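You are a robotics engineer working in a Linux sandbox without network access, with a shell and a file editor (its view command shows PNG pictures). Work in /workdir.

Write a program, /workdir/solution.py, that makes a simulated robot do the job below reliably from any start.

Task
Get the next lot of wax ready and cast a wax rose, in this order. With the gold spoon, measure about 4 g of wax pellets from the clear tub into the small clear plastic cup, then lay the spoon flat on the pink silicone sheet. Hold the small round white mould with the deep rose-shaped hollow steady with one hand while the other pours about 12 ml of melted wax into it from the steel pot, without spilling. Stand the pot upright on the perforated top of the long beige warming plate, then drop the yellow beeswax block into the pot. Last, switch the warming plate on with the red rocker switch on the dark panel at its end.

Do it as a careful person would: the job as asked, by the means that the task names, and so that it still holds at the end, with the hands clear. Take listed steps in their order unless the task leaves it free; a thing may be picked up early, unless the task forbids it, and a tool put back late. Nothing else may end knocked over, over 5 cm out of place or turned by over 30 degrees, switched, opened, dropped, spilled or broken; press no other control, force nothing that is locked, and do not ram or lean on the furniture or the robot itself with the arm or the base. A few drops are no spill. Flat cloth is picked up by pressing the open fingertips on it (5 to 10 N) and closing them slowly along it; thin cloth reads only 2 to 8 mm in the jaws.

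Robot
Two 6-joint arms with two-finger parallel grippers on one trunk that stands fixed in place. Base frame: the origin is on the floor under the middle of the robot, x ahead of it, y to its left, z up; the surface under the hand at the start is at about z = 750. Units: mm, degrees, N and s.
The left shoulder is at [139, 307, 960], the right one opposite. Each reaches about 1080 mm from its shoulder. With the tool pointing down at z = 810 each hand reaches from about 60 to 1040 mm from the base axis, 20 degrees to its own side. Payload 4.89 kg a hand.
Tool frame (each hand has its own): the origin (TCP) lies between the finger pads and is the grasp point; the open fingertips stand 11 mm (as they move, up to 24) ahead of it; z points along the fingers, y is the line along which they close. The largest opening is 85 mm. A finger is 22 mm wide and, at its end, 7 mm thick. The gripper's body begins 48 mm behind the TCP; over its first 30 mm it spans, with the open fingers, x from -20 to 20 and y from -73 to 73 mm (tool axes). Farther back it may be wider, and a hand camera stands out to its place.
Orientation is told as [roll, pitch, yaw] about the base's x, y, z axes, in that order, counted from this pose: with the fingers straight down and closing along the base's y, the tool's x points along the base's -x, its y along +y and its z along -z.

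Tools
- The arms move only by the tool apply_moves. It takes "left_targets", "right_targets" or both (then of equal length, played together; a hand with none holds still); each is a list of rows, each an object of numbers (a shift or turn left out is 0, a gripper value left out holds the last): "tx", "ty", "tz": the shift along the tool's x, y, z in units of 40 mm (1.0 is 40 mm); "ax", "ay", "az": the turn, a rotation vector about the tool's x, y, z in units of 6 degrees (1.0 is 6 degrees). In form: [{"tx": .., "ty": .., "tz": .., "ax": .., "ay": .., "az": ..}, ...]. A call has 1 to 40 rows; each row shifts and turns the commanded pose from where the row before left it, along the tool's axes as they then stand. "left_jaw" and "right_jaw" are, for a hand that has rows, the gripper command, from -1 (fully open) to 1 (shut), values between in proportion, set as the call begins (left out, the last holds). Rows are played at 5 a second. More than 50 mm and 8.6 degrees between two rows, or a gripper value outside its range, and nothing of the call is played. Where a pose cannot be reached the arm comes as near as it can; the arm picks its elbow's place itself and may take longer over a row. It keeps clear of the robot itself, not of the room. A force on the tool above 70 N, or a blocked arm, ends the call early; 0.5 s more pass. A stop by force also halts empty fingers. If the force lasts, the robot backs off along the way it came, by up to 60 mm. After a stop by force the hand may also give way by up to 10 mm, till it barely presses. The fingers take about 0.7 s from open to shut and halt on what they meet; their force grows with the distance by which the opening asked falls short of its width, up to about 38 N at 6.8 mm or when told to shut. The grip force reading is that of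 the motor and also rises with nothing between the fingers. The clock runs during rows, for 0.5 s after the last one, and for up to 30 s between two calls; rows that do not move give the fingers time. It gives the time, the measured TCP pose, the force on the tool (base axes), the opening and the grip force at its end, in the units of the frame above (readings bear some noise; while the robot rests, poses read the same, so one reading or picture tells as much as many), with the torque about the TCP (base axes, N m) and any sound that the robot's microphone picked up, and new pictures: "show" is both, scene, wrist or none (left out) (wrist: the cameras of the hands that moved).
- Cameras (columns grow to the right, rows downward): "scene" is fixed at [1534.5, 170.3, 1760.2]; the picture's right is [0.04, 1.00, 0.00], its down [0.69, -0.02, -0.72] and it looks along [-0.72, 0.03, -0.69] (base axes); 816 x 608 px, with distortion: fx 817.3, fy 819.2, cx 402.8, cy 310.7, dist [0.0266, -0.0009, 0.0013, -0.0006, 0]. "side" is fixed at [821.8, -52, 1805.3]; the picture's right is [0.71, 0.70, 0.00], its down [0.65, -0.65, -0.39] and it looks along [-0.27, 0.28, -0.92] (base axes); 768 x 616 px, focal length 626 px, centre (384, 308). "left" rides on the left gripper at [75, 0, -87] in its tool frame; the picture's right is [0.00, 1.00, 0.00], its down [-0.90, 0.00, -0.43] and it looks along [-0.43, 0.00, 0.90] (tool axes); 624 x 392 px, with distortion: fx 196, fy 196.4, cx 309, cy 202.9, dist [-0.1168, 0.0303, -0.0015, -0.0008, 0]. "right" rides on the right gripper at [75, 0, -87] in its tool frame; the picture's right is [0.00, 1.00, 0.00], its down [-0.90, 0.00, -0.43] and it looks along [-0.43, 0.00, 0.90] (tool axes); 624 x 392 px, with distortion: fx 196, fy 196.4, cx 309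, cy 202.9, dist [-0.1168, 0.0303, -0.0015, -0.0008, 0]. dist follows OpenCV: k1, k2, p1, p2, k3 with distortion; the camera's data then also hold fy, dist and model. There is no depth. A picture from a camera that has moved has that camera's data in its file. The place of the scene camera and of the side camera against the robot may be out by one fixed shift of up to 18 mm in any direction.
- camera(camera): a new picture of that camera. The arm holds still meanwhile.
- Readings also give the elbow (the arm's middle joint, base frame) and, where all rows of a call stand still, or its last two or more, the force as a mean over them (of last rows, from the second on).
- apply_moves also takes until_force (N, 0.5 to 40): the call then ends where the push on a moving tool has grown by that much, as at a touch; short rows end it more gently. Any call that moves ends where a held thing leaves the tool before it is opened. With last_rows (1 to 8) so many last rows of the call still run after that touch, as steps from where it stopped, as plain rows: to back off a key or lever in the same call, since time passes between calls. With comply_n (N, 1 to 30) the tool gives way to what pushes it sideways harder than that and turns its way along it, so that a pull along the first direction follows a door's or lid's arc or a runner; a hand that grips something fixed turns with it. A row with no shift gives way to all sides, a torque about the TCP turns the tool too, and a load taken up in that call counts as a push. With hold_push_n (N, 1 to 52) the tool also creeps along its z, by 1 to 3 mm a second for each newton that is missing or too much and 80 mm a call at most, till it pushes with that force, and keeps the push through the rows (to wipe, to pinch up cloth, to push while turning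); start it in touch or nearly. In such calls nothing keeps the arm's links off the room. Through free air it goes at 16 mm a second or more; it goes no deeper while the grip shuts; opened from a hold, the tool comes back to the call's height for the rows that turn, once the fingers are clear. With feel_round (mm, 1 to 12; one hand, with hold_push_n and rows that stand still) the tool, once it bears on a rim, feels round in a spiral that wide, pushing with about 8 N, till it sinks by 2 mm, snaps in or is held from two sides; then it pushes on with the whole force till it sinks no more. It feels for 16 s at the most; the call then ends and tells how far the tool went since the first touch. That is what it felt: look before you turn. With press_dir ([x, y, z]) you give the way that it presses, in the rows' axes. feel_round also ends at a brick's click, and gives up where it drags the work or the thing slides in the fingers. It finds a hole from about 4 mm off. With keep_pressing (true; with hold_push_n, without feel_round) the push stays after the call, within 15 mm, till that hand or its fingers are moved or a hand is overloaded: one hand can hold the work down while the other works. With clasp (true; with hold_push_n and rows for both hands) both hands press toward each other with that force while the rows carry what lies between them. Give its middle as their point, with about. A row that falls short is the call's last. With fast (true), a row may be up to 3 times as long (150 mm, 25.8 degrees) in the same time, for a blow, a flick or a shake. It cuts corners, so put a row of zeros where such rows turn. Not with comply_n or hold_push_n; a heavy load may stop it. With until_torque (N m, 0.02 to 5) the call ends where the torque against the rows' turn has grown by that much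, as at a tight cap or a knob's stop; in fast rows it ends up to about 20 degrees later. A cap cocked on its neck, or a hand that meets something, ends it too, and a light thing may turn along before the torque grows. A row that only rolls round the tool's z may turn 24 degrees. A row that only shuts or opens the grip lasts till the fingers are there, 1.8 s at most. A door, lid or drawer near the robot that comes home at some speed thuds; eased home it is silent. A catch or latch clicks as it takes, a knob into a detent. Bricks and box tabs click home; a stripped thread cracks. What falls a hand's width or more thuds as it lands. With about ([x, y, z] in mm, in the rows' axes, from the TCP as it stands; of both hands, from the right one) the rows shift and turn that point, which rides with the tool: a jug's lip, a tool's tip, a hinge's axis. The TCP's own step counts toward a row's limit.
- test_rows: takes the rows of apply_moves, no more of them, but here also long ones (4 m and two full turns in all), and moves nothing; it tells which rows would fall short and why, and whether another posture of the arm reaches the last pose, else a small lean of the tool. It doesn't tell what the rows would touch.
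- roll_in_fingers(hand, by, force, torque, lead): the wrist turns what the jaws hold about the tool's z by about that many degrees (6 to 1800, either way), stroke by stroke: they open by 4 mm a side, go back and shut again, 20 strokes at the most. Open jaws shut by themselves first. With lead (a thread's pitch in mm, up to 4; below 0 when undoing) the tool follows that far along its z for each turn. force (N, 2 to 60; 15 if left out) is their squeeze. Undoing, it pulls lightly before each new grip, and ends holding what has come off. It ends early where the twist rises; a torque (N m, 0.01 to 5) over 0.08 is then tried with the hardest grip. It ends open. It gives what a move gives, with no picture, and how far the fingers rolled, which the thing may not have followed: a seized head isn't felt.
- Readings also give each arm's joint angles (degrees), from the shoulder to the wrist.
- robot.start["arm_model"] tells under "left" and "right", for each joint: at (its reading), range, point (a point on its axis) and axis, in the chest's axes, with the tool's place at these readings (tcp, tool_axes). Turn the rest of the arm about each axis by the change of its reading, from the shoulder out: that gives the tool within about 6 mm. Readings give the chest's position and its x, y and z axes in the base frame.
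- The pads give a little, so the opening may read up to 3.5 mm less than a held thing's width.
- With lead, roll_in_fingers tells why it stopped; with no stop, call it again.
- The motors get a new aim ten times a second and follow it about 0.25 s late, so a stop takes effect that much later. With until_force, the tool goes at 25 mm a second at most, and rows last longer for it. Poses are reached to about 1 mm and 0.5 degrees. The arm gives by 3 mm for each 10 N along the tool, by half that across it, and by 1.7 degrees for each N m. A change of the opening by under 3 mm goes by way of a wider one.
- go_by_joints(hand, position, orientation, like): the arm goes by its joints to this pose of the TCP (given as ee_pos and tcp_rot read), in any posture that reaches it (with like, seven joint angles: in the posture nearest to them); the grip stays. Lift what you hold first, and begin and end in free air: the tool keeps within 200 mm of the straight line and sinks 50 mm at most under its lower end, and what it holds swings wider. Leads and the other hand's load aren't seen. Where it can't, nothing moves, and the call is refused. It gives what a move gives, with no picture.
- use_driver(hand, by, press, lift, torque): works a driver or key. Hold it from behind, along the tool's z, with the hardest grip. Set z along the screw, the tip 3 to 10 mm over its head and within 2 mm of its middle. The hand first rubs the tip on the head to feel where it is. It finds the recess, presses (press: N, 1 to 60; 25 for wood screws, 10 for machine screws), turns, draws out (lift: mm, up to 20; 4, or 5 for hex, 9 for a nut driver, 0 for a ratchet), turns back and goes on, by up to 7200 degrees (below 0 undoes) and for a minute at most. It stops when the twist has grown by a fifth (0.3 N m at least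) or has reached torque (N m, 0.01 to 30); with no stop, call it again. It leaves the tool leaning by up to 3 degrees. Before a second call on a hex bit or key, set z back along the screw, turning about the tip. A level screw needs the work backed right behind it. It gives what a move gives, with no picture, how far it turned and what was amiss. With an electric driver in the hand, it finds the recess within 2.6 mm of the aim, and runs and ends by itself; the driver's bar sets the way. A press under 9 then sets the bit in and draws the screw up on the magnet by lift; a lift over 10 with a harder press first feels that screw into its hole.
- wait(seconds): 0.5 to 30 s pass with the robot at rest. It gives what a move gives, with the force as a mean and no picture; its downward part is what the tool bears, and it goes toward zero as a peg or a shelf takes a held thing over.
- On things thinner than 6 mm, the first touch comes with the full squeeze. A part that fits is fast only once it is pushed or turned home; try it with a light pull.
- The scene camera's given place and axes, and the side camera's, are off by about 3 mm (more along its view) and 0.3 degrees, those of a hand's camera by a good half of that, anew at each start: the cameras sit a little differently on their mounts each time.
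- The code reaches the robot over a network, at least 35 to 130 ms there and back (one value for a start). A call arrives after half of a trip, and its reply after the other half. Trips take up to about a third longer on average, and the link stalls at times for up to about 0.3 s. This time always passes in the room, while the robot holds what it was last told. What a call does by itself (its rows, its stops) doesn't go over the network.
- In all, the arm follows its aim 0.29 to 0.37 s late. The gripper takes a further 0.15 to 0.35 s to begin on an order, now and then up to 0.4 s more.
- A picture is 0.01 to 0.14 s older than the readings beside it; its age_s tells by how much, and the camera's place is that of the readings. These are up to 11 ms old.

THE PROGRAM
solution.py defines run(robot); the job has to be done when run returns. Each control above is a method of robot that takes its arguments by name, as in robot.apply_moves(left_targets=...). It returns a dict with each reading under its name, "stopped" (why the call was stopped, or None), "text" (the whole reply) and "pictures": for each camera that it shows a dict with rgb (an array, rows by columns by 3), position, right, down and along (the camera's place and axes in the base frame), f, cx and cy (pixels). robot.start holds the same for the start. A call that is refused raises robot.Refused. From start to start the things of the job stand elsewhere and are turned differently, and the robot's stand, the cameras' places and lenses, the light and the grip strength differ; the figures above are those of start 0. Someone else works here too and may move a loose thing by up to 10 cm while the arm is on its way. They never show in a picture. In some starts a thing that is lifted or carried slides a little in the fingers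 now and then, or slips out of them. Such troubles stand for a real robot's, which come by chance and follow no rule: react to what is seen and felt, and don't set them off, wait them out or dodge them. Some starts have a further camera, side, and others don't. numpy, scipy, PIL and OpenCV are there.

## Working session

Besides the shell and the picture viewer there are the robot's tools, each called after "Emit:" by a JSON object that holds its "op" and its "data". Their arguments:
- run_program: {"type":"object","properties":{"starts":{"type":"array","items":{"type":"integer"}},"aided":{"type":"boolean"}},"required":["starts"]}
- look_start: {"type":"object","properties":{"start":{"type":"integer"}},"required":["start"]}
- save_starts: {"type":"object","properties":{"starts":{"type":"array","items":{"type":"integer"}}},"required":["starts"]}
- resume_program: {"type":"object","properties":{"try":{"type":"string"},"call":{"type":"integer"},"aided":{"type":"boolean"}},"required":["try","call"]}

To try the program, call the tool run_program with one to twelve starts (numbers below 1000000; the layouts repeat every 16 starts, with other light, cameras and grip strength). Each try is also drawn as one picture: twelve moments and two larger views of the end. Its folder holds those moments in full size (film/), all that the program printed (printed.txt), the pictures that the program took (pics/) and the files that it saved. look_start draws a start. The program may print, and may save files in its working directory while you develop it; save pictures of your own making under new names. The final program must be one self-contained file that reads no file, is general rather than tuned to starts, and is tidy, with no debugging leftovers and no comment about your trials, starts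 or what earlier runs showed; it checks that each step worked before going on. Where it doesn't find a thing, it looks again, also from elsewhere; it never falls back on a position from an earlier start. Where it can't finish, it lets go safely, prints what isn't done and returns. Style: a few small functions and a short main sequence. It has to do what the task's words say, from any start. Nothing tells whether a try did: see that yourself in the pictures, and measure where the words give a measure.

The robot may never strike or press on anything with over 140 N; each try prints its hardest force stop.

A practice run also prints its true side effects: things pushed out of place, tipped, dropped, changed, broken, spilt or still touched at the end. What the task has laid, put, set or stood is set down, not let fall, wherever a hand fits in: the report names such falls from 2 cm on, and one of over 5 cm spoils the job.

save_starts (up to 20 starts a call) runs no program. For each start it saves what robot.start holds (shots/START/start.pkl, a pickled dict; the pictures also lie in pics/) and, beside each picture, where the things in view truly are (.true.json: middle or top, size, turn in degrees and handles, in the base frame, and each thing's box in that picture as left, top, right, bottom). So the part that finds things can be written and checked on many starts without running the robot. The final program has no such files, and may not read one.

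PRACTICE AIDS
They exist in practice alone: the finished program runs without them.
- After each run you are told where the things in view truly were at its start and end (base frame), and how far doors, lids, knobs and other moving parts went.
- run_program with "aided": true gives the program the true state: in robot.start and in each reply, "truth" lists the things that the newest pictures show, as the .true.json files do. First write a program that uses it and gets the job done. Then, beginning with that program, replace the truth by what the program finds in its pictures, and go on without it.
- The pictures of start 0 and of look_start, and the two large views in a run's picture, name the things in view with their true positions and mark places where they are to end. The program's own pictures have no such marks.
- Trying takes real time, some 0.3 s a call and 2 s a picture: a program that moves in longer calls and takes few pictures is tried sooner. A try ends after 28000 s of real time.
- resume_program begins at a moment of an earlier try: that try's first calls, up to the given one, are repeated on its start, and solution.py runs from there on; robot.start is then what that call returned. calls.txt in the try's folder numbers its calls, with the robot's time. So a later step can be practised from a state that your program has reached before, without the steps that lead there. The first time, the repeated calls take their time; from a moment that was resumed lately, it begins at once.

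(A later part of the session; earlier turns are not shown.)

View /tmp/m.png

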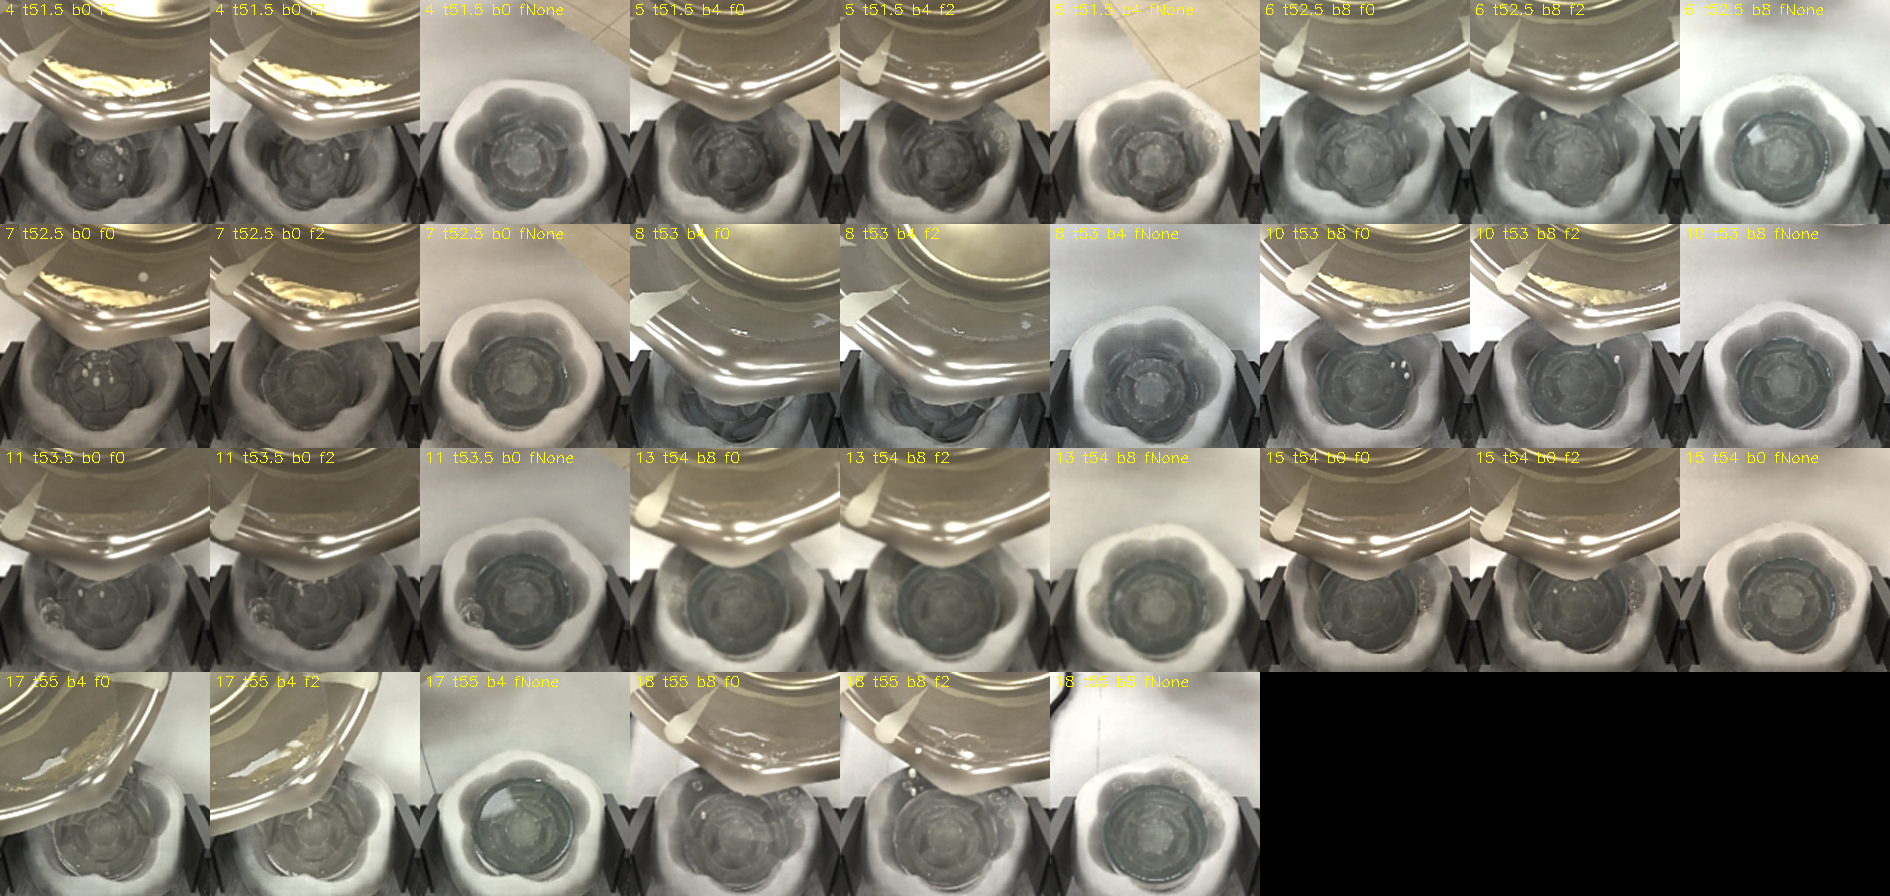

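```bash
cd /workdir; ls; wc -l src/*.py dev/*.py; cat src/a_geometry.py src/b_room.py
```

```text
dev
pics
runs
shots
solution.py
src
start0
   75 src/a_geometry.py
  131 src/b_room.py
  100 src/c_hand.py
   78 src/d_sight.py
  286 src/f_steps.py
   16 dev/S.py
   14 dev/aid.py
   66 dev/base.py
   34 dev/cam.py
   57 dev/dry.py
   45 dev/fit.py
   48 dev/kin.py
   43 dev/log.py
   18 dev/mont.py
   11 dev/shots.py
    6 dev/truth.py
 1028 total
"""Measure wax pellets, cast a wax rose and put the pot on the warming plate.

Lengths are in mm, angles in degrees, poses are 4 x 4 matrices in the robot's base frame.
"""
import itertools

import cv2
import numpy as np
from numpy.linalg import inv, norm
from scipy.spatial.transform import Rotation

TABLE = 750.0
UP = np.array([0.0, 0.0, 1.0])
DOWN = np.diag([-1.0, 1.0, -1.0, 1.0])


class Failed(Exception):
    """A step did not work."""


# ---------------------------------------------------------------- geometry

def frame(place=(0, 0, 0), heading=0.0, pitch=0.0, roll=0.0):
    pose = np.eye(4)
    pose[:3, :3] = Rotation.from_euler("xyz", [roll, pitch, heading], degrees=True).as_matrix()
    pose[:3, 3] = place
    return pose


def shift(x=0.0, y=0.0, z=0.0):
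    return frame((x, y, z))


def tool(place, heading=0.0, lean=0.0):
    """A tool pose, fingers down, with the wrist leaning towards the heading."""
    return frame(place, heading, lean) @ DOWN


def above(pose, height):
    """The place at a height over the table that lies straight above or below a pose."""
    return np.array([pose[0, 3], pose[1, 3], TABLE + height])


def heading_of(pose):
    return np.degrees(np.arctan2(pose[1, 1], pose[0, 1])) - 90


def swing_between(a, b):
    return (heading_of(b) - heading_of(a) + 180) % 360 - 180


def apply(pose, points):
    return points @ np.swapaxes(pose[..., :3, :3], -1, -2) + pose[..., None, :3, 3]


def turn_between(a, b):
    return Rotation.from_matrix(a[:3, :3].T @ b[:3, :3]).as_rotvec(degrees=True)


def blend(a, b, share):
    pose = a.copy()
    pose[:3, :3] = a[:3, :3] @ Rotation.from_rotvec(share * turn_between(a, b), degrees=True).as_matrix()
    pose[:3, 3] += share * (b[:3, 3] - a[:3, 3])
    return pose


def distance(a, b):
    return norm(a[:3, 3] - b[:3, 3])


def ring(radius, z, count=90):
    angle = np.linspace(0, 2 * np.pi, count, endpoint=False)
    return np.stack([radius * np.cos(angle), radius * np.sin(angle), z + 0 * angle], -1)


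# ---------------------------------------------------------------- reach and clearance
# Arms, hands and loads are covered by balls (x, y, z, radius).

def balls(points, radius):
    return np.concatenate([points, np.full(points.shape[:-1] + (1,), radius)], -1)


def carried(poses, shape):
    places = apply(poses, shape[:, :3])
    return np.concatenate([places, np.broadcast_to(shape[:, 3:], places.shape[:-1] + (1,))], -1)


HAND = np.array([(0, 0, -75, 34), (0, 0, -105, 39), (0, 0, -140, 39), (0, 0, -175, 41), (0, 0, -210, 42),
                 (0, 0, -255, 43), (-42, 0, -100, 24), (80, 0, -98, 21)]
                + [(0, s * y, z, r) for s in (-1, 1)
                   for y, z, r in [(28, 10, 11), (36, -18, 15), (42, -40, 19), (42, -66, 23)]], float)
POT = np.concatenate([balls(ring(61, 57, 20), 8), balls(ring(48, 32, 12), 10), balls(ring(38, 12, 12), 12),
                      [(-100, 0, 52, 20), (130, 0, 68, 14), (155, 0, 70, 14), (180, 0, 72, 14)]])
SPOON = np.array([(0, 0, 3, 12), (-40, 0, 0, 5), (-70, 0, 0, 5), (-130, 0, 0, 8)], float)
BLOCK = np.array([(-10, 0, 12, 17), (10, 0, 12, 17)], float)
NOTHING = np.zeros((0, 4))
JOINT_RANGE = np.array([(-170, -95, 20, -66, 12, -175), (170, 112, 164, 273, 168, 175)])


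def posture(side, poses):
    """Solve the arm (side 1 left, -1 right) for tool poses: degrees to spare, wrist balls, arm balls."""
    def dot(a, b):
        return (a * b).sum(-1)

    def rod(a, b, radius, count):
        return balls(a[:, None] + np.linspace(0, 1, count)[:, None] * (b - a)[:, None], radius)

    along, camera = poses[:, :3, 2], poses[:, :3, 0]
    wrist = poses[:, :3, 3] - 242 * along
    base = np.broadcast_to([60, 420 * side, 960], wrist.shape)
    x, y, _ = (wrist - base).T
    swing = np.arctan2(y, x) + side * np.arcsin(np.minimum(134 / np.hypot(x, y), 1))
    out = np.stack([np.cos(swing), np.sin(swing), 0 * swing], -1)
    across = side * np.cross(out, UP)
    link = side * np.cross(across, along)
    link /= norm(link, axis=-1, keepdims=True) + 1e-9
    reach = wrist - 100 * link - 134 * across - base
    bend = np.arccos(np.clip((dot(reach, reach) - 425 ** 2 - 392 ** 2) / (2 * 425 * 392), -1, 1))
    lean = np.arctan2(dot(reach, out), reach[:, 2]) - np.arctan2(392 * np.sin(bend), 425 + 392 * np.cos(bend))
    nod = (lean + bend - np.arctan2(dot(link, out), link[:, 2]) + np.pi / 2 + 1.3) % (2 * np.pi) - 1.3
    roll = side * np.arctan2(dot(np.cross(link, camera), along), -dot(link, camera))
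    joints = np.degrees(np.stack([-side * swing, lean, bend, nod, np.arccos(dot(along, across)), np.unwrap(roll)], -1))
    spare = np.minimum(joints - JOINT_RANGE[0], JOINT_RANGE[1] - joints).min()
    elbow = base + 425 * (np.sin(lean)[:, None] * out + np.cos(lean)[:, None] * UP)
    near = [rod(wrist, wrist - 115 * link, 46, 3), rod(wrist - 100 * link, base + reach + 15 * across, 50, 3)]
    far = [rod(1.06 * (base + reach) - 0.06 * elbow, elbow, 58, 8), rod(elbow, elbow + 150 * across, 65, 3),
           rod(elbow + 138 * across, 1.25 * base - 0.25 * elbow + 138 * across, 64, 8), rod(base, base - 120 * UP, 70, 2)]
    return min(spare, np.hypot(x, y).min() / 4 - 45), np.concatenate(near, 1), np.concatenate(far, 1)


def ball_gap(a, b):
    gaps = norm(a[..., :, None, :3] - b[..., None, :, :3], axis=-1) - a[..., :, None, 3] - b[..., None, :, 3]
    return gaps.min(initial=1e3)


def block_gap(shape, blocks):
    """Gap between balls and upright rounded blocks (x, y, half x, half y, rounding, top)."""
    shape = shape.reshape(-1, 1, 4)
    aside = np.maximum(norm(np.maximum(abs(shape[..., :2] - blocks[:, :2]) - blocks[:, 2:4], 0), axis=-1) - blocks[:, 4], 0)
    return (np.hypot(aside, np.maximum(shape[..., 2] - blocks[:, 5], 0)) - shape[..., 3]).min()


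def obstacles(things, without=()):
    """The robot's stand, the things seen, and the cluttered bench beside and behind the warming plate."""
    blocks = [(50, 0, 125, 545, 0, 800), (-20, 0, 0, 0, 30, 2000)]
    for name, pose in things.items():
        for x, y, half_x, half_y, rounding, top in BULK.get(name, ()) if name not in without else ():
            blocks.append((*(pose @ (x, y, 0, 1))[:2], half_x, half_y, rounding, pose[2, 3] + top))
    return np.array(blocks, float)


BULK = {"tub": [(0, 0, 0, 0, 53, 70)], "cup": [(0, 0, 0, 0, 27, 45)], "mould": [(0, 0, 0, 0, 35, 36)],
        "block": [(0, 0, 0, 0, 27, 16)],
        "pot": [(0, 0, 0, 0, 72, 62), (-95, 0, 0, 0, 22, 62), (115, 0, 0, 0, 25, 72), (170, 0, 0, 0, 25, 76)],
        "plate": [(0, 0, 50, 94, 0, 0), (11, 16, 82, 146, 0, -44), (250, -400, 290, 300, 0, -60),
                  (100, -870, 120, 120, 0, 20), (420, 200, 160, 170, 0, 200), (215, 420, 0, 0, 65, 100),
                  (40, 520, 0, 0, 90, -30), (-36, 374, 0, 0, 55, -84)]}


def body(side, poses, load=NOTHING):
    _, wrist, arm = posture(side, poses)
    return np.concatenate([carried(poses, np.concatenate([HAND, load])), wrist, arm], 1)


def clearance(side, poses, blocks, load=NOTHING, other=NOTHING):
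    """The least room in mm along tool poses; a degree of joint travel counts as 2 mm."""
    poses = np.array(poses)
    spare, wrist, arm = posture(side, poses)
    if spare < 0:
        return 2 * spare - 50
    hand = carried(poses, np.concatenate([HAND, load]))
    links = np.concatenate([wrist, arm[:, :-4]], 1)
    whole = np.concatenate([hand, links], 1)
    return min(2 * spare, block_gap(whole, blocks), (links[..., 2] - links[..., 3]).min() - TABLE,
               ball_gap(whole, other), ball_gap(hand, arm[:, :8]) + 12, ball_gap(hand, arm[:, 8:]))


def route_poses(start, goal, turn, heights, bulge):
    """Straight up, across between two heights while turning about the vertical, and straight down."""
    end = frame(heading=-turn) @ goal
    way = [start]
    for share in np.linspace(0, 1, 3 + int(abs(turn) / 15 + distance(start, goal) / 40)):
        pose = frame(heading=share * turn) @ blend(start, end, share)
        place = start[:2, 3] + share * (goal[:2, 3] - start[:2, 3]) + np.sin(np.pi * share) * np.array(bulge)
        pose[:3, 3] = (*place, np.interp(share, (0, 1), heights))
        way.append(pose)
    return np.array(way + [goal])


def best_route(side, start, goal, blocks, grip, load, other):
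    """The roomiest low and short way for a load (grip: the tool in the load's frame), as (room, poses)."""
    swing = swing_between(start, goal)
    ends = np.array([start[2, 3], goal[2, 3]])
    routes = [((abs(extra) + norm(bulge) + abs(heights - ends).sum()) / 40 + rise / 12, swing + extra, heights + rise, bulge)
              for extra in (0, np.copysign(360, -swing)) for heights in (ends, np.full(2, ends.max()))
              for rise in (0, 30, 70, 130, 220) for bulge in ((0, 0), (120, 0), (-120, 0), (0, 150), (0, -150))]
    best_merit, best = -np.inf, (-100, None)
    for detour, *route in sorted(routes, key=lambda route: route[0]):
        if 30 - detour <= best_merit:
            break
        way = route_poses(start, goal, *route)
        if posture(side, way @ grip)[0] > -3:
            room = min(clearance(side, way[1:-1] @ grip, blocks, carried(inv(grip), load), other), 30)
            if room - detour + 100 * min(room - 5, 0) > best_merit:
                best_merit, best = room - detour + 100 * min(room - 5, 0), (room, way[1:])
    return best
```

```bash
cd /workdir; cat src/c_hand.py src/d_sight.py
```

```text
# ---------------------------------------------------------------- the hands

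# For each thing that is carried: the tool's pose in the thing's frame, its balls, and the longest row in mm.
LOADS = {None: (np.eye(4), NOTHING, 45), "spoon": (tool((-103, 0, 17), 180), SPOON, 20),
         "pot": (tool((73, 0, 49), 0, 30), POT, 20), "block": (tool((0, 0, 27)), BLOCK, 30)}


class Hand:
    """An arm with its gripper and camera. While it holds a thing, poses are those of that thing."""

    def __init__(self, robot, name, side, things):
        self.robot, self.name, self.side, self.things = robot, name, side, things
        self.other = None
        self.reply = robot.start
        self.aim = self.tool()
        self.carry(None)

    def carry(self, name):
        self.held, self.held_width = name, self.width()
        self.grip, self.load, self.stride = LOADS[name]
        self.things.pop(name, None)

    def width(self):
        return self.reply[self.name + "_gripper_width"]

    def tool(self):
        roll, pitch, yaw = self.reply[self.name + "_tcp_rot"]
        return frame(self.reply[self.name + "_ee_pos"], yaw, pitch, roll) @ DOWN

    def pose(self):
        return self.aim @ inv(self.grip)

    def body(self):
        return body(self.side, self.aim[None], carried(inv(self.grip), self.load))[0]

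    def rows(self, way, step, turn):
        stages = [self.pose()]
        for pose in way:
            start, angle = stages[-1], norm(turn_between(stages[-1], pose))
            sweep = distance(start, pose) + np.radians(angle) * norm(self.grip[:3, 3])
            count = int(max(distance(start, pose) / step, angle / turn, sweep / 48)) + 1
            stages += [blend(start, pose, (k + 1) / count) for k in range(count)]
        tools = [stage @ self.grip for stage in stages]
        return [dict(zip(("tx", "ty", "tz", "ax", "ay", "az"),
                         map(float, [*(inv(a) @ b)[:3, 3] / 40, *turn_between(a, b) / 6]))) for a, b in zip(tools, tools[1:])]

    def move(self, *way, step=None, turn=8, rest=0, opening=None, **options):
        """Pass through poses and rest for some rows. True if the touch asked for with until_force ended the move."""
        rows = self.rows(way, step or self.stride, turn) + [{"tx": 0.0}] * rest
        if opening is not None:
            options[self.name + "_jaw"] = 1 - 2 * opening / 85
        for first in range(0, len(rows), 40):
            self.reply = self.robot.apply_moves(**{self.name + "_targets": rows[first:first + 40]}, **options)
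            stopped = self.reply["stopped"]
            if stopped:
                break
        goal, reached = way[-1] @ self.grip if way else self.aim, self.tool()
        astray = distance(goal, reached) > 8 or norm(turn_between(goal, reached)) > 4
        self.aim = reached if stopped or astray else blend(goal, reached, 0.2 if way else 0)
        if self.held and (self.width() < self.held_width / 2 or "left the tool" in (stopped or "")):
            name, self.things[self.held] = self.held, frame(above(self.pose(), 0), heading_of(self.pose()))
            self.carry(None)
            raise Failed(f"the {name} slipped out of the {self.name} hand")
        touched = "until_force" in options and "asked" in (stopped or "")
        if (stopped or astray) and not touched:
            raise Failed(f"the {self.name} hand did not get there ({stopped or 'out of reach'})")
        return touched

    def look(self):
        self.move(rest=1, show="wrist")
        return self.reply["pictures"][self.name]

    def room(self, way, without=()):
        return clearance(self.side, np.array(way) @ self.grip, obstacles(self.things, without),
                         carried(inv(self.grip), self.load), self.other.body())

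    def route(self, goal, start=None):
        return best_route(self.side, self.pose() if start is None else start, goal, obstacles(self.things),
                          self.grip, self.load, self.other.body())

    def travel(self, goal, **options):
        room, way = self.route(goal)
        if room < 0:
            raise Failed(f"the {self.name} hand has no clear way")
        self.move(*way, **options)

    def choose(self, ways, without=()):
        """The number of the best of some (handicap, poses) ways: roomy, easy to get to and with little turning."""
        def merit(handicap, way):
            return min(self.room(way, without), 30) - handicap - abs(swing_between(self.pose(), way[0])) / 30

        merits = [merit(*way) for way in ways]
        for number in np.argsort(merits)[::-1][:12]:
            if self.room(ways[number][1], without) >= 0 and self.route(ways[number][1][0])[0] >= 0:
                return number
        raise Failed(f"the {self.name} hand has no room to work")

    def park(self):
        self.travel(tool((480, 420 * self.side, TABLE + 330)))

# ---------------------------------------------------------------- pictures

def project(picture, points):
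    """Pixels of points; those behind the camera fall far outside the picture."""
    axes = np.array([picture["right"], picture["down"], picture["along"]])
    x, y, depth = np.moveaxis((points - picture["position"]) @ axes.T, -1, 0)
    x, y = x / np.maximum(depth, 1), y / np.maximum(depth, 1)
    k1, k2, p1, p2, k3 = picture.get("dist", np.zeros(5))
    r = x * x + y * y
    gain = 1 + r * (k1 + r * (k2 + r * k3))
    u = picture["cx"] + picture["f"] * (x * gain + 2 * p1 * x * y + p2 * (r + 2 * x * x))
    v = picture["cy"] + picture.get("fy", picture["f"]) * (y * gain + p1 * (r + 2 * y * y) + 2 * p2 * x * y)
    return np.where(((depth > 1) & (r < 6))[..., None], np.stack([u, v], -1), -1e4)


def sample(image, pixels):
    pixels = pixels.astype(np.float32)
    return cv2.remap(image, pixels[..., 0], pixels[..., 1], cv2.INTER_LINEAR, borderValue=(np.nan,) * 4)


def brightness(picture):
    return np.log(cv2.GaussianBlur(picture["rgb"].astype(np.float32).mean(2), (0, 0), 0.7) + 12)


def nearest_edges(image, pixels, normals, reach):
    """Along each normal, the offset and the height of a step up in brightness, the outermost clear one first."""
    offsets = np.arange(-reach - 1, reach + 1.01, 0.25)
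    values = sample(image, pixels[:, None] + offsets[:, None] * normals[:, None])
    steps, offsets = np.nan_to_num(values[:, 8:] - values[:, :-8]), offsets[4:-4]
    peaks = (steps >= np.roll(steps, 1, 1)) & (steps >= np.roll(steps, -1, 1))
    best = (peaks * np.minimum(steps, 0.1) * (1 + 0.3 * offsets / reach - 0.2 * (offsets / reach) ** 2)).argmax(1)
    return offsets[best], steps[np.arange(len(best)), best]


def fit_outline(picture, image, pose, outline, leeway, reaches=(8, 6, 4, 3, 2, 2)):
    """Move a pose till its outline (a closed line, bright outside) lies on edges; also the share that does.

    The leeway is how far the pose may be out along and about each of its axes."""
    def moved(change):
        return pose @ shift(z=outline[0, 2]) @ frame(change[:3], *change[:2:-1]) @ shift(z=-outline[0, 2])

    def pixels(change):
        return project(picture, apply(moved(change), outline))

    change, stiffness = np.zeros(6), np.diag(1 / np.square(leeway))
    for reach in reaches:
        now = pixels(change)
        along = np.roll(now, -1, 0) - np.roll(now, 1, 0)
        normals = along[:, ::-1] * (-1, 1) / (norm(along, axis=1, keepdims=True) + 1e-9)
        offsets, steps = nearest_edges(image, now, normals, reach)
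        slopes = np.stack([((pixels(change + 0.01 * axis) - now) * normals).sum(1) * 100 for axis in np.eye(6)], 1)
        misses = offsets
        for scale in np.geomspace(reach, max(reach / 6, 0.4), 6):
            weighted = slopes.T * np.clip(steps / 0.06 - 0.5, 0, 1) / (1 + (misses / scale) ** 2) ** 2
            update = np.linalg.solve(weighted @ slopes + stiffness, weighted @ offsets - stiffness @ change)
            misses = offsets - slopes @ update
        change = change + update
    return moved(change), np.mean((abs(misses) < 1) & (steps > 0.06))


def pot_outline():
    """The outer edge of the pot's rim, with a spout on either side of the handle."""
    off_handle = 90 - abs(np.arange(0, 360, 2) % 180 - 90)
    radius, z = (np.interp(off_handle, (0, 72, 78, 82, 86, 90), values) for values in
                 ((67.1, 67.4, 68.6, 70.6, 72.9, 73.7), (61.8, 61.6, 61.6, 60.7, 59.8, 59.8)))
    return ring(radius, z, 180)


def check_pot_grip(hand):
    """Measure how the pot hangs in the fingers."""
    picture = hand.look()
    starts = [hand.tool() @ inv(hand.grip) @ shift(68, 0, 60) @ frame(pitch=-droop) @ shift(-68, 0, -60) for droop in (0, 4, 8)]
    pose, share = max((fit_outline(picture, brightness(picture), start, pot_outline(), [3] * 6) for start in starts),
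                      key=lambda fit: fit[1])
    if share > 0.55:
        hand.grip = inv(pose) @ hand.tool()
    return share
```

```bash
cd /workdir; cat src/f_steps.py
```

```text
# ---------------------------------------------------------------- looking and taking

HEADINGS = range(0, 360, 15)


def lookout(x, y, heading=0.0, height=330):
    """The upright tool pose whose camera is straight above a place."""
    return tool((x, y, TABLE + height), heading) @ shift(-75)


def survey(left, right):
    """Look the bench over from above until everything is found."""
    pictures = []
    for hand, x, y in [(right, 450, -50), (right, 450, -280), (left, 450, 480), (left, 450, 230), (left, 780, 340)]:
        hand.travel(lookout(x, y) @ inv(hand.grip))
        pictures.append(hand.look())
    for name in ("plate", "sheet", "tub", "pot", "mould", "block", "spoon", "cup"):
        pose = find(name, pictures, left.things)
        if pose is None:
            raise Failed(f"the {name} was not found")
        left.things[name] = pose


def locate(hand, name):
    """Find a thing afresh: from where the hand is, else from higher places around it."""
    x, y = hand.things[name][:2, 3]
    for aside in [None, (0, 0), (0, 110), (110, 0), (0, -110), (-110, 0)]:
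        if aside:
            ways = [(0, [lookout(x + aside[0], y + aside[1], heading, 260) @ inv(hand.grip)]) for heading in HEADINGS]
            hand.travel(ways[hand.choose(ways)][1][0])
        picture = hand.look()
        pose = find(name, [picture], hand.things)
        if pose is not None:
            hand.things[name] = pose
            return picture
    raise Failed(f"the {name} was not found")


def approach(hand, name, ways, **options):
    """Go to the start of the best of some ways laid out in a thing's frame, till a look finds the thing unmoved."""
    for _ in range(5):
        expected = hand.things[name]
        way = np.array(ways[hand.choose([(handicap, expected @ way) for handicap, way in ways], (name,))][1])
        hand.travel(expected @ way[0], **options)
        locate(hand, name)
        if distance(hand.things[name] @ way[0], hand.pose()) < 15:
            return hand.things[name] @ way
    raise Failed(f"the {name} does not stay put")


def pick_up(hand, name, turns, hover, opening, widths, lift):
    """Grip a thing and lift it. The turns are (handicap, degrees) for the grips that will do."""
    grip = LOADS[name][0]
    grips = [(handicap, frame(grip[:3, 3], turn) @ shift(*-grip[:3, 3]) @ grip) for handicap, turn in turns]
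    way = approach(hand, name, [(handicap, [pose @ shift(z=-hover), pose @ shift(z=-25), pose]) for handicap, pose in grips],
                   opening=opening)
    hand.move(*way[:2], step=20)
    if name == "spoon":
        hand.move(way[2] @ shift(z=-7), step=10)
        hand.move(way[2] @ shift(z=5), step=1.5, until_force=2)
    else:
        hand.move(way[2], step=10, until_force=4)
    hand.move(rest=6, opening=0)
    if not widths[0] < hand.width() < widths[1]:
        hand.move(rest=4, opening=opening)
        hand.move(way[0])
        raise Failed(f"the {hand.name} hand missed the {name}")
    hand.carry(name)
    hand.move(shift(z=lift) @ hand.pose(), step=10)


def set_down(hand, pose, opening):
    """Lower what is held till it touches, let go and draw back."""
    hand.move(shift(z=12) @ pose, step=10)
    if not hand.move(shift(z=-12) @ pose, step=1.5, until_force=2.5):
        raise Failed(f"the {hand.held} touched nothing")
    let_go(hand, opening)


def let_go(hand, opening, back=80):
    hand.things[hand.held] = hand.pose()
    hand.carry(None)
    hand.move(rest=5, opening=opening)
    hand.move(hand.aim @ shift(z=-back), step=15)


# ---------------------------------------------------------------- the pellets

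def bowl_path(heading, stages):
    """Spoon poses over a vessel from (distance past its middle, height, nose-down pitch)."""
    return frame(heading=heading) @ np.array([frame((ahead, 0, height), pitch=pitch) for ahead, height, pitch in stages])


SCOOP = [(42, 110, 0), (-5, 100, 40), (-5, 80, 55), (-5, 40, 55), (8, 19, 55), (20, 18, 41), (22, 30, 34), (22, 45, 25),
         (22, 65, 10), (22, 88, 0)]
TIP_IN = [(42, 95, 0), (-3, 80, 0), (-3, 58, 0), (-3, 50, 25), (-3, 45, 45), (-3, 42, 70), (-3, 70, 55)]


def scoop(hand, at_most):
    """Take a spoonful from the tub and tip back what is too much; gives its grams."""
    way = approach(hand, "tub", [(0, bowl_path(heading, SCOOP)) for heading in HEADINGS])
    hand.move(*way[1:4], step=15)
    hand.move(*way[4:8], step=6, turn=3)
    hand.move(*way[8:], step=10, turn=4)
    grams = spoonful(hand)
    for pitch in range(28, 70, 4):
        if grams <= at_most:
            break
        hand.move(way[-1] @ frame((-22, 0, -18), pitch=20), way[-1] @ frame((-22, 0, -26), pitch=pitch), step=10, turn=4, rest=2)
        hand.move(way[-1] @ frame((-22, 0, -18), pitch=20), way[-1], step=10, turn=4)
        grams = spoonful(hand)
    return grams


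def tip_into_cup(hand):
    """Empty the spoon into the cup; gives the grams that went in."""
    way = approach(hand, "cup", [(0, bowl_path(heading, TIP_IN)) for heading in HEADINGS])
    grams = spoonful(hand)
    hand.move(*way[1:3], step=12)
    hand.move(*way[3:6], step=10, turn=4, rest=3)
    hand.move(way[6], way[0], step=15)
    return grams - spoonful(hand)


def measure_pellets(job):
    hand = job.left
    job.right.park()
    if hand.held != "spoon":
        pick_up(hand, "spoon", [(2 * abs(turn), turn) for turn in (0, -7, 7, -12, 12)], 100, 22, (2.5, 9), 70)
    for _ in range(12):
        if job.grams > 3.65:
            return
        if scoop(hand, 4.35 - job.grams) > 0.05:
            job.grams += tip_into_cup(hand)
    raise Failed("the spoon takes up too little")


def lay_spoon(job):
    hand = job.left
    ways = [(abs(turn) / 2, [frame((0, 0, height), end + turn) @ shift(60) for height in (110, 35)])
            for end in (0, 180) for turn in (0, -15, 15, -30, 30)]
    way = approach(hand, "sheet", ways)
    set_down(hand, shift(z=-28) @ way[1], 22)
    hand.look()


# ---------------------------------------------------------------- the casting

def pouring(mould, azimuth, spout, tilt, back=0.0):
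    """The pot tilted over one spout (1 or -1), whose lip points along the azimuth at the mould's middle."""
    height = np.interp(tilt, (0, 25, 42, 60), (106, 88, 65, 57))
    return frame(above(mould, height), azimuth) @ shift(-back) @ frame(heading=-90 * spout, roll=-spout * tilt) @ shift(0, -63 * spout, -61)


def pour_path(mould, azimuth, spout, tilt):
    return np.array([pouring(mould, azimuth, spout, *stage) for stage in ((0, 70), (25, 45), (42, 0), (tilt, 0))])


def hold_path(mould, azimuth):
    hold = tool(above(mould, 23), azimuth, 62) @ shift(z=-5)
    return np.array([shift(z=45) @ hold @ shift(z=-65), shift(z=3) @ hold @ shift(z=-55), hold])


def plan_casting(left, right):
    """From where to pour and from where to hold the mould, so that the arms have the most room."""
    mould, blocks = left.things["mould"], obstacles(left.things, ("mould",))
    load, plans = carried(inv(right.grip), POT), []
    for spout, azimuth in itertools.product((1, -1), range(0, 360, 10)):
        tools = pour_path(mould, azimuth, spout, 58) @ right.grip
        room = clearance(right.side, tools, blocks, load)
        for aside in (-15, 0, 15, 30, 45, 60) if room > 0 else ():
            hold = hold_path(mould, azimuth + spout * aside)
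            rooms = (room, clearance(left.side, hold, blocks, other=body(right.side, tools).reshape(-1, 4)),
                     ball_gap(carried(hold[-1], HAND), carried(tools, load).reshape(-1, 4)) + 15)
            plans.append((min(rooms), azimuth, spout, azimuth + spout * aside))
    for room, azimuth, spout, hold_azimuth in sorted(plans, reverse=True)[:40]:
        if room > 0 and right.route(pouring(mould, azimuth, spout, 0, 70))[0] >= 0:
            return azimuth, spout, hold_azimuth
    raise Failed("there is no room to pour")


def take_pot(hand):
    if hand.held != "pot":
        hand.other.park()
        pick_up(hand, "pot", [(3 * abs(turn), turn) for turn in (0, -6, 6)], 70, 52, (30, 42), 45)
    check_pot_grip(hand)
    hand.move(frame(above(hand.pose(), 45), heading_of(hand.pose())), step=10, turn=3)


def hold_mould(left, right):
    """Bring the pot beside the mould and close the free hand round it; gives the pour's azimuth and spout."""
    for _ in range(4):
        expected = left.things["mould"]
        azimuth, spout, hold_azimuth = plan_casting(left, right)
        right.travel(pouring(expected, azimuth, spout, 0, 70), turn=5)
        left.travel(hold_path(expected, hold_azimuth)[0], opening=85)
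        locate(left, "mould")
        way = hold_path(left.things["mould"], hold_azimuth)
        if distance(way[0], left.pose()) < 15:
            left.move(way[1], step=15)
            left.move(way[2], step=10, until_force=4)
            left.move(rest=7, opening=60)
            if left.width() < 61.5:
                raise Failed("the left hand missed the mould")
            return azimuth, spout
        left.park()
    raise Failed("the mould does not stay put")


def release_mould(hand):
    hand.move(rest=5, opening=85)
    hand.move(hand.aim @ shift(z=-30), shift(z=45) @ hand.aim @ shift(z=-65), step=15)


def pour_once(hand, azimuth, spout, tilt):
    check_pot_grip(hand)
    way = pour_path(hand.things["mould"], azimuth, spout, tilt)
    hand.move(*way[:3], step=12, turn=3)
    hand.move(way[3], turn=0.6, rest=20)
    hand.move(way[2], turn=2, rest=3)
    hand.move(way[1], way[0], step=12, turn=3)


def cast_rose(job):
    take_pot(job.right)
    azimuth, spout = hold_mould(job.left, job.right)
    fill_mould(job, azimuth, spout)
    release_mould(job.left)


# ---------------------------------------------------------------- the warming plate

def stand_pot(job):
    hand = job.right
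    job.left.park()
    take_pot(hand)
    ways = [(30 * (20 < heading < 160), [hand.things["plate"] @ frame((0, 0, 30), heading)]) for heading in HEADINGS]
    goal = ways[hand.choose(ways, ("plate",))][1][0]
    hand.travel(goal, turn=5)
    hand.look()
    set_down(hand, shift(z=-30) @ goal, 52)
    hand.look()
    hand.park()


def drop_block(job):
    hand = job.left
    pick_up(hand, "block", [(0, 0), (0, 180)], 90, 50, (24, 35), 45)
    way = approach(hand, "pot", [(0, [frame(heading=heading) @ shift(*place) for place in ((50, 0, 110), (0, 0, 85), (0, 0, 20))])
                                 for heading in HEADINGS])
    hand.move(*way[1:], step=15)
    let_go(hand, 42, 70)
    hand.move(way[0] @ LOADS["block"][0])
    hand.look()


def switch_on(job):
    hand = job.left
    hand.things["switch"] = hand.things["plate"] @ shift(60, 169, -73)
    press = tool((0, 0, 0), 90, 45) @ shift(-11, 0, -24)
    way = approach(hand, "switch", [(0, [shift(0, 50, 25) @ press])], opening=50)
    press = hand.things["switch"] @ press
    hand.move(shift(0, 15, 0) @ press, step=15, rest=3, opening=0)
    hand.move(shift(0, -8, 0) @ press, step=1.5, until_force=8)
    hand.move(shift(0, 15, 0) @ press, way[0], step=15)
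    hand.move(rest=4, opening=50)
    hand.look()
    hand.park()


class Job:
    """The hands, and how far the work has come."""

    def __init__(self, robot):
        things = {}
        self.left, self.right = Hand(robot, "left", 1, things), Hand(robot, "right", -1, things)
        self.left.other, self.right.other = self.right, self.left
        self.grams = 0.0


def run(robot):
    job = Job(robot)
    survey(job.left, job.right)
    for step in (measure_pellets, lay_spoon, cast_rose, stand_pot, drop_block, switch_on):
        step(job)
```

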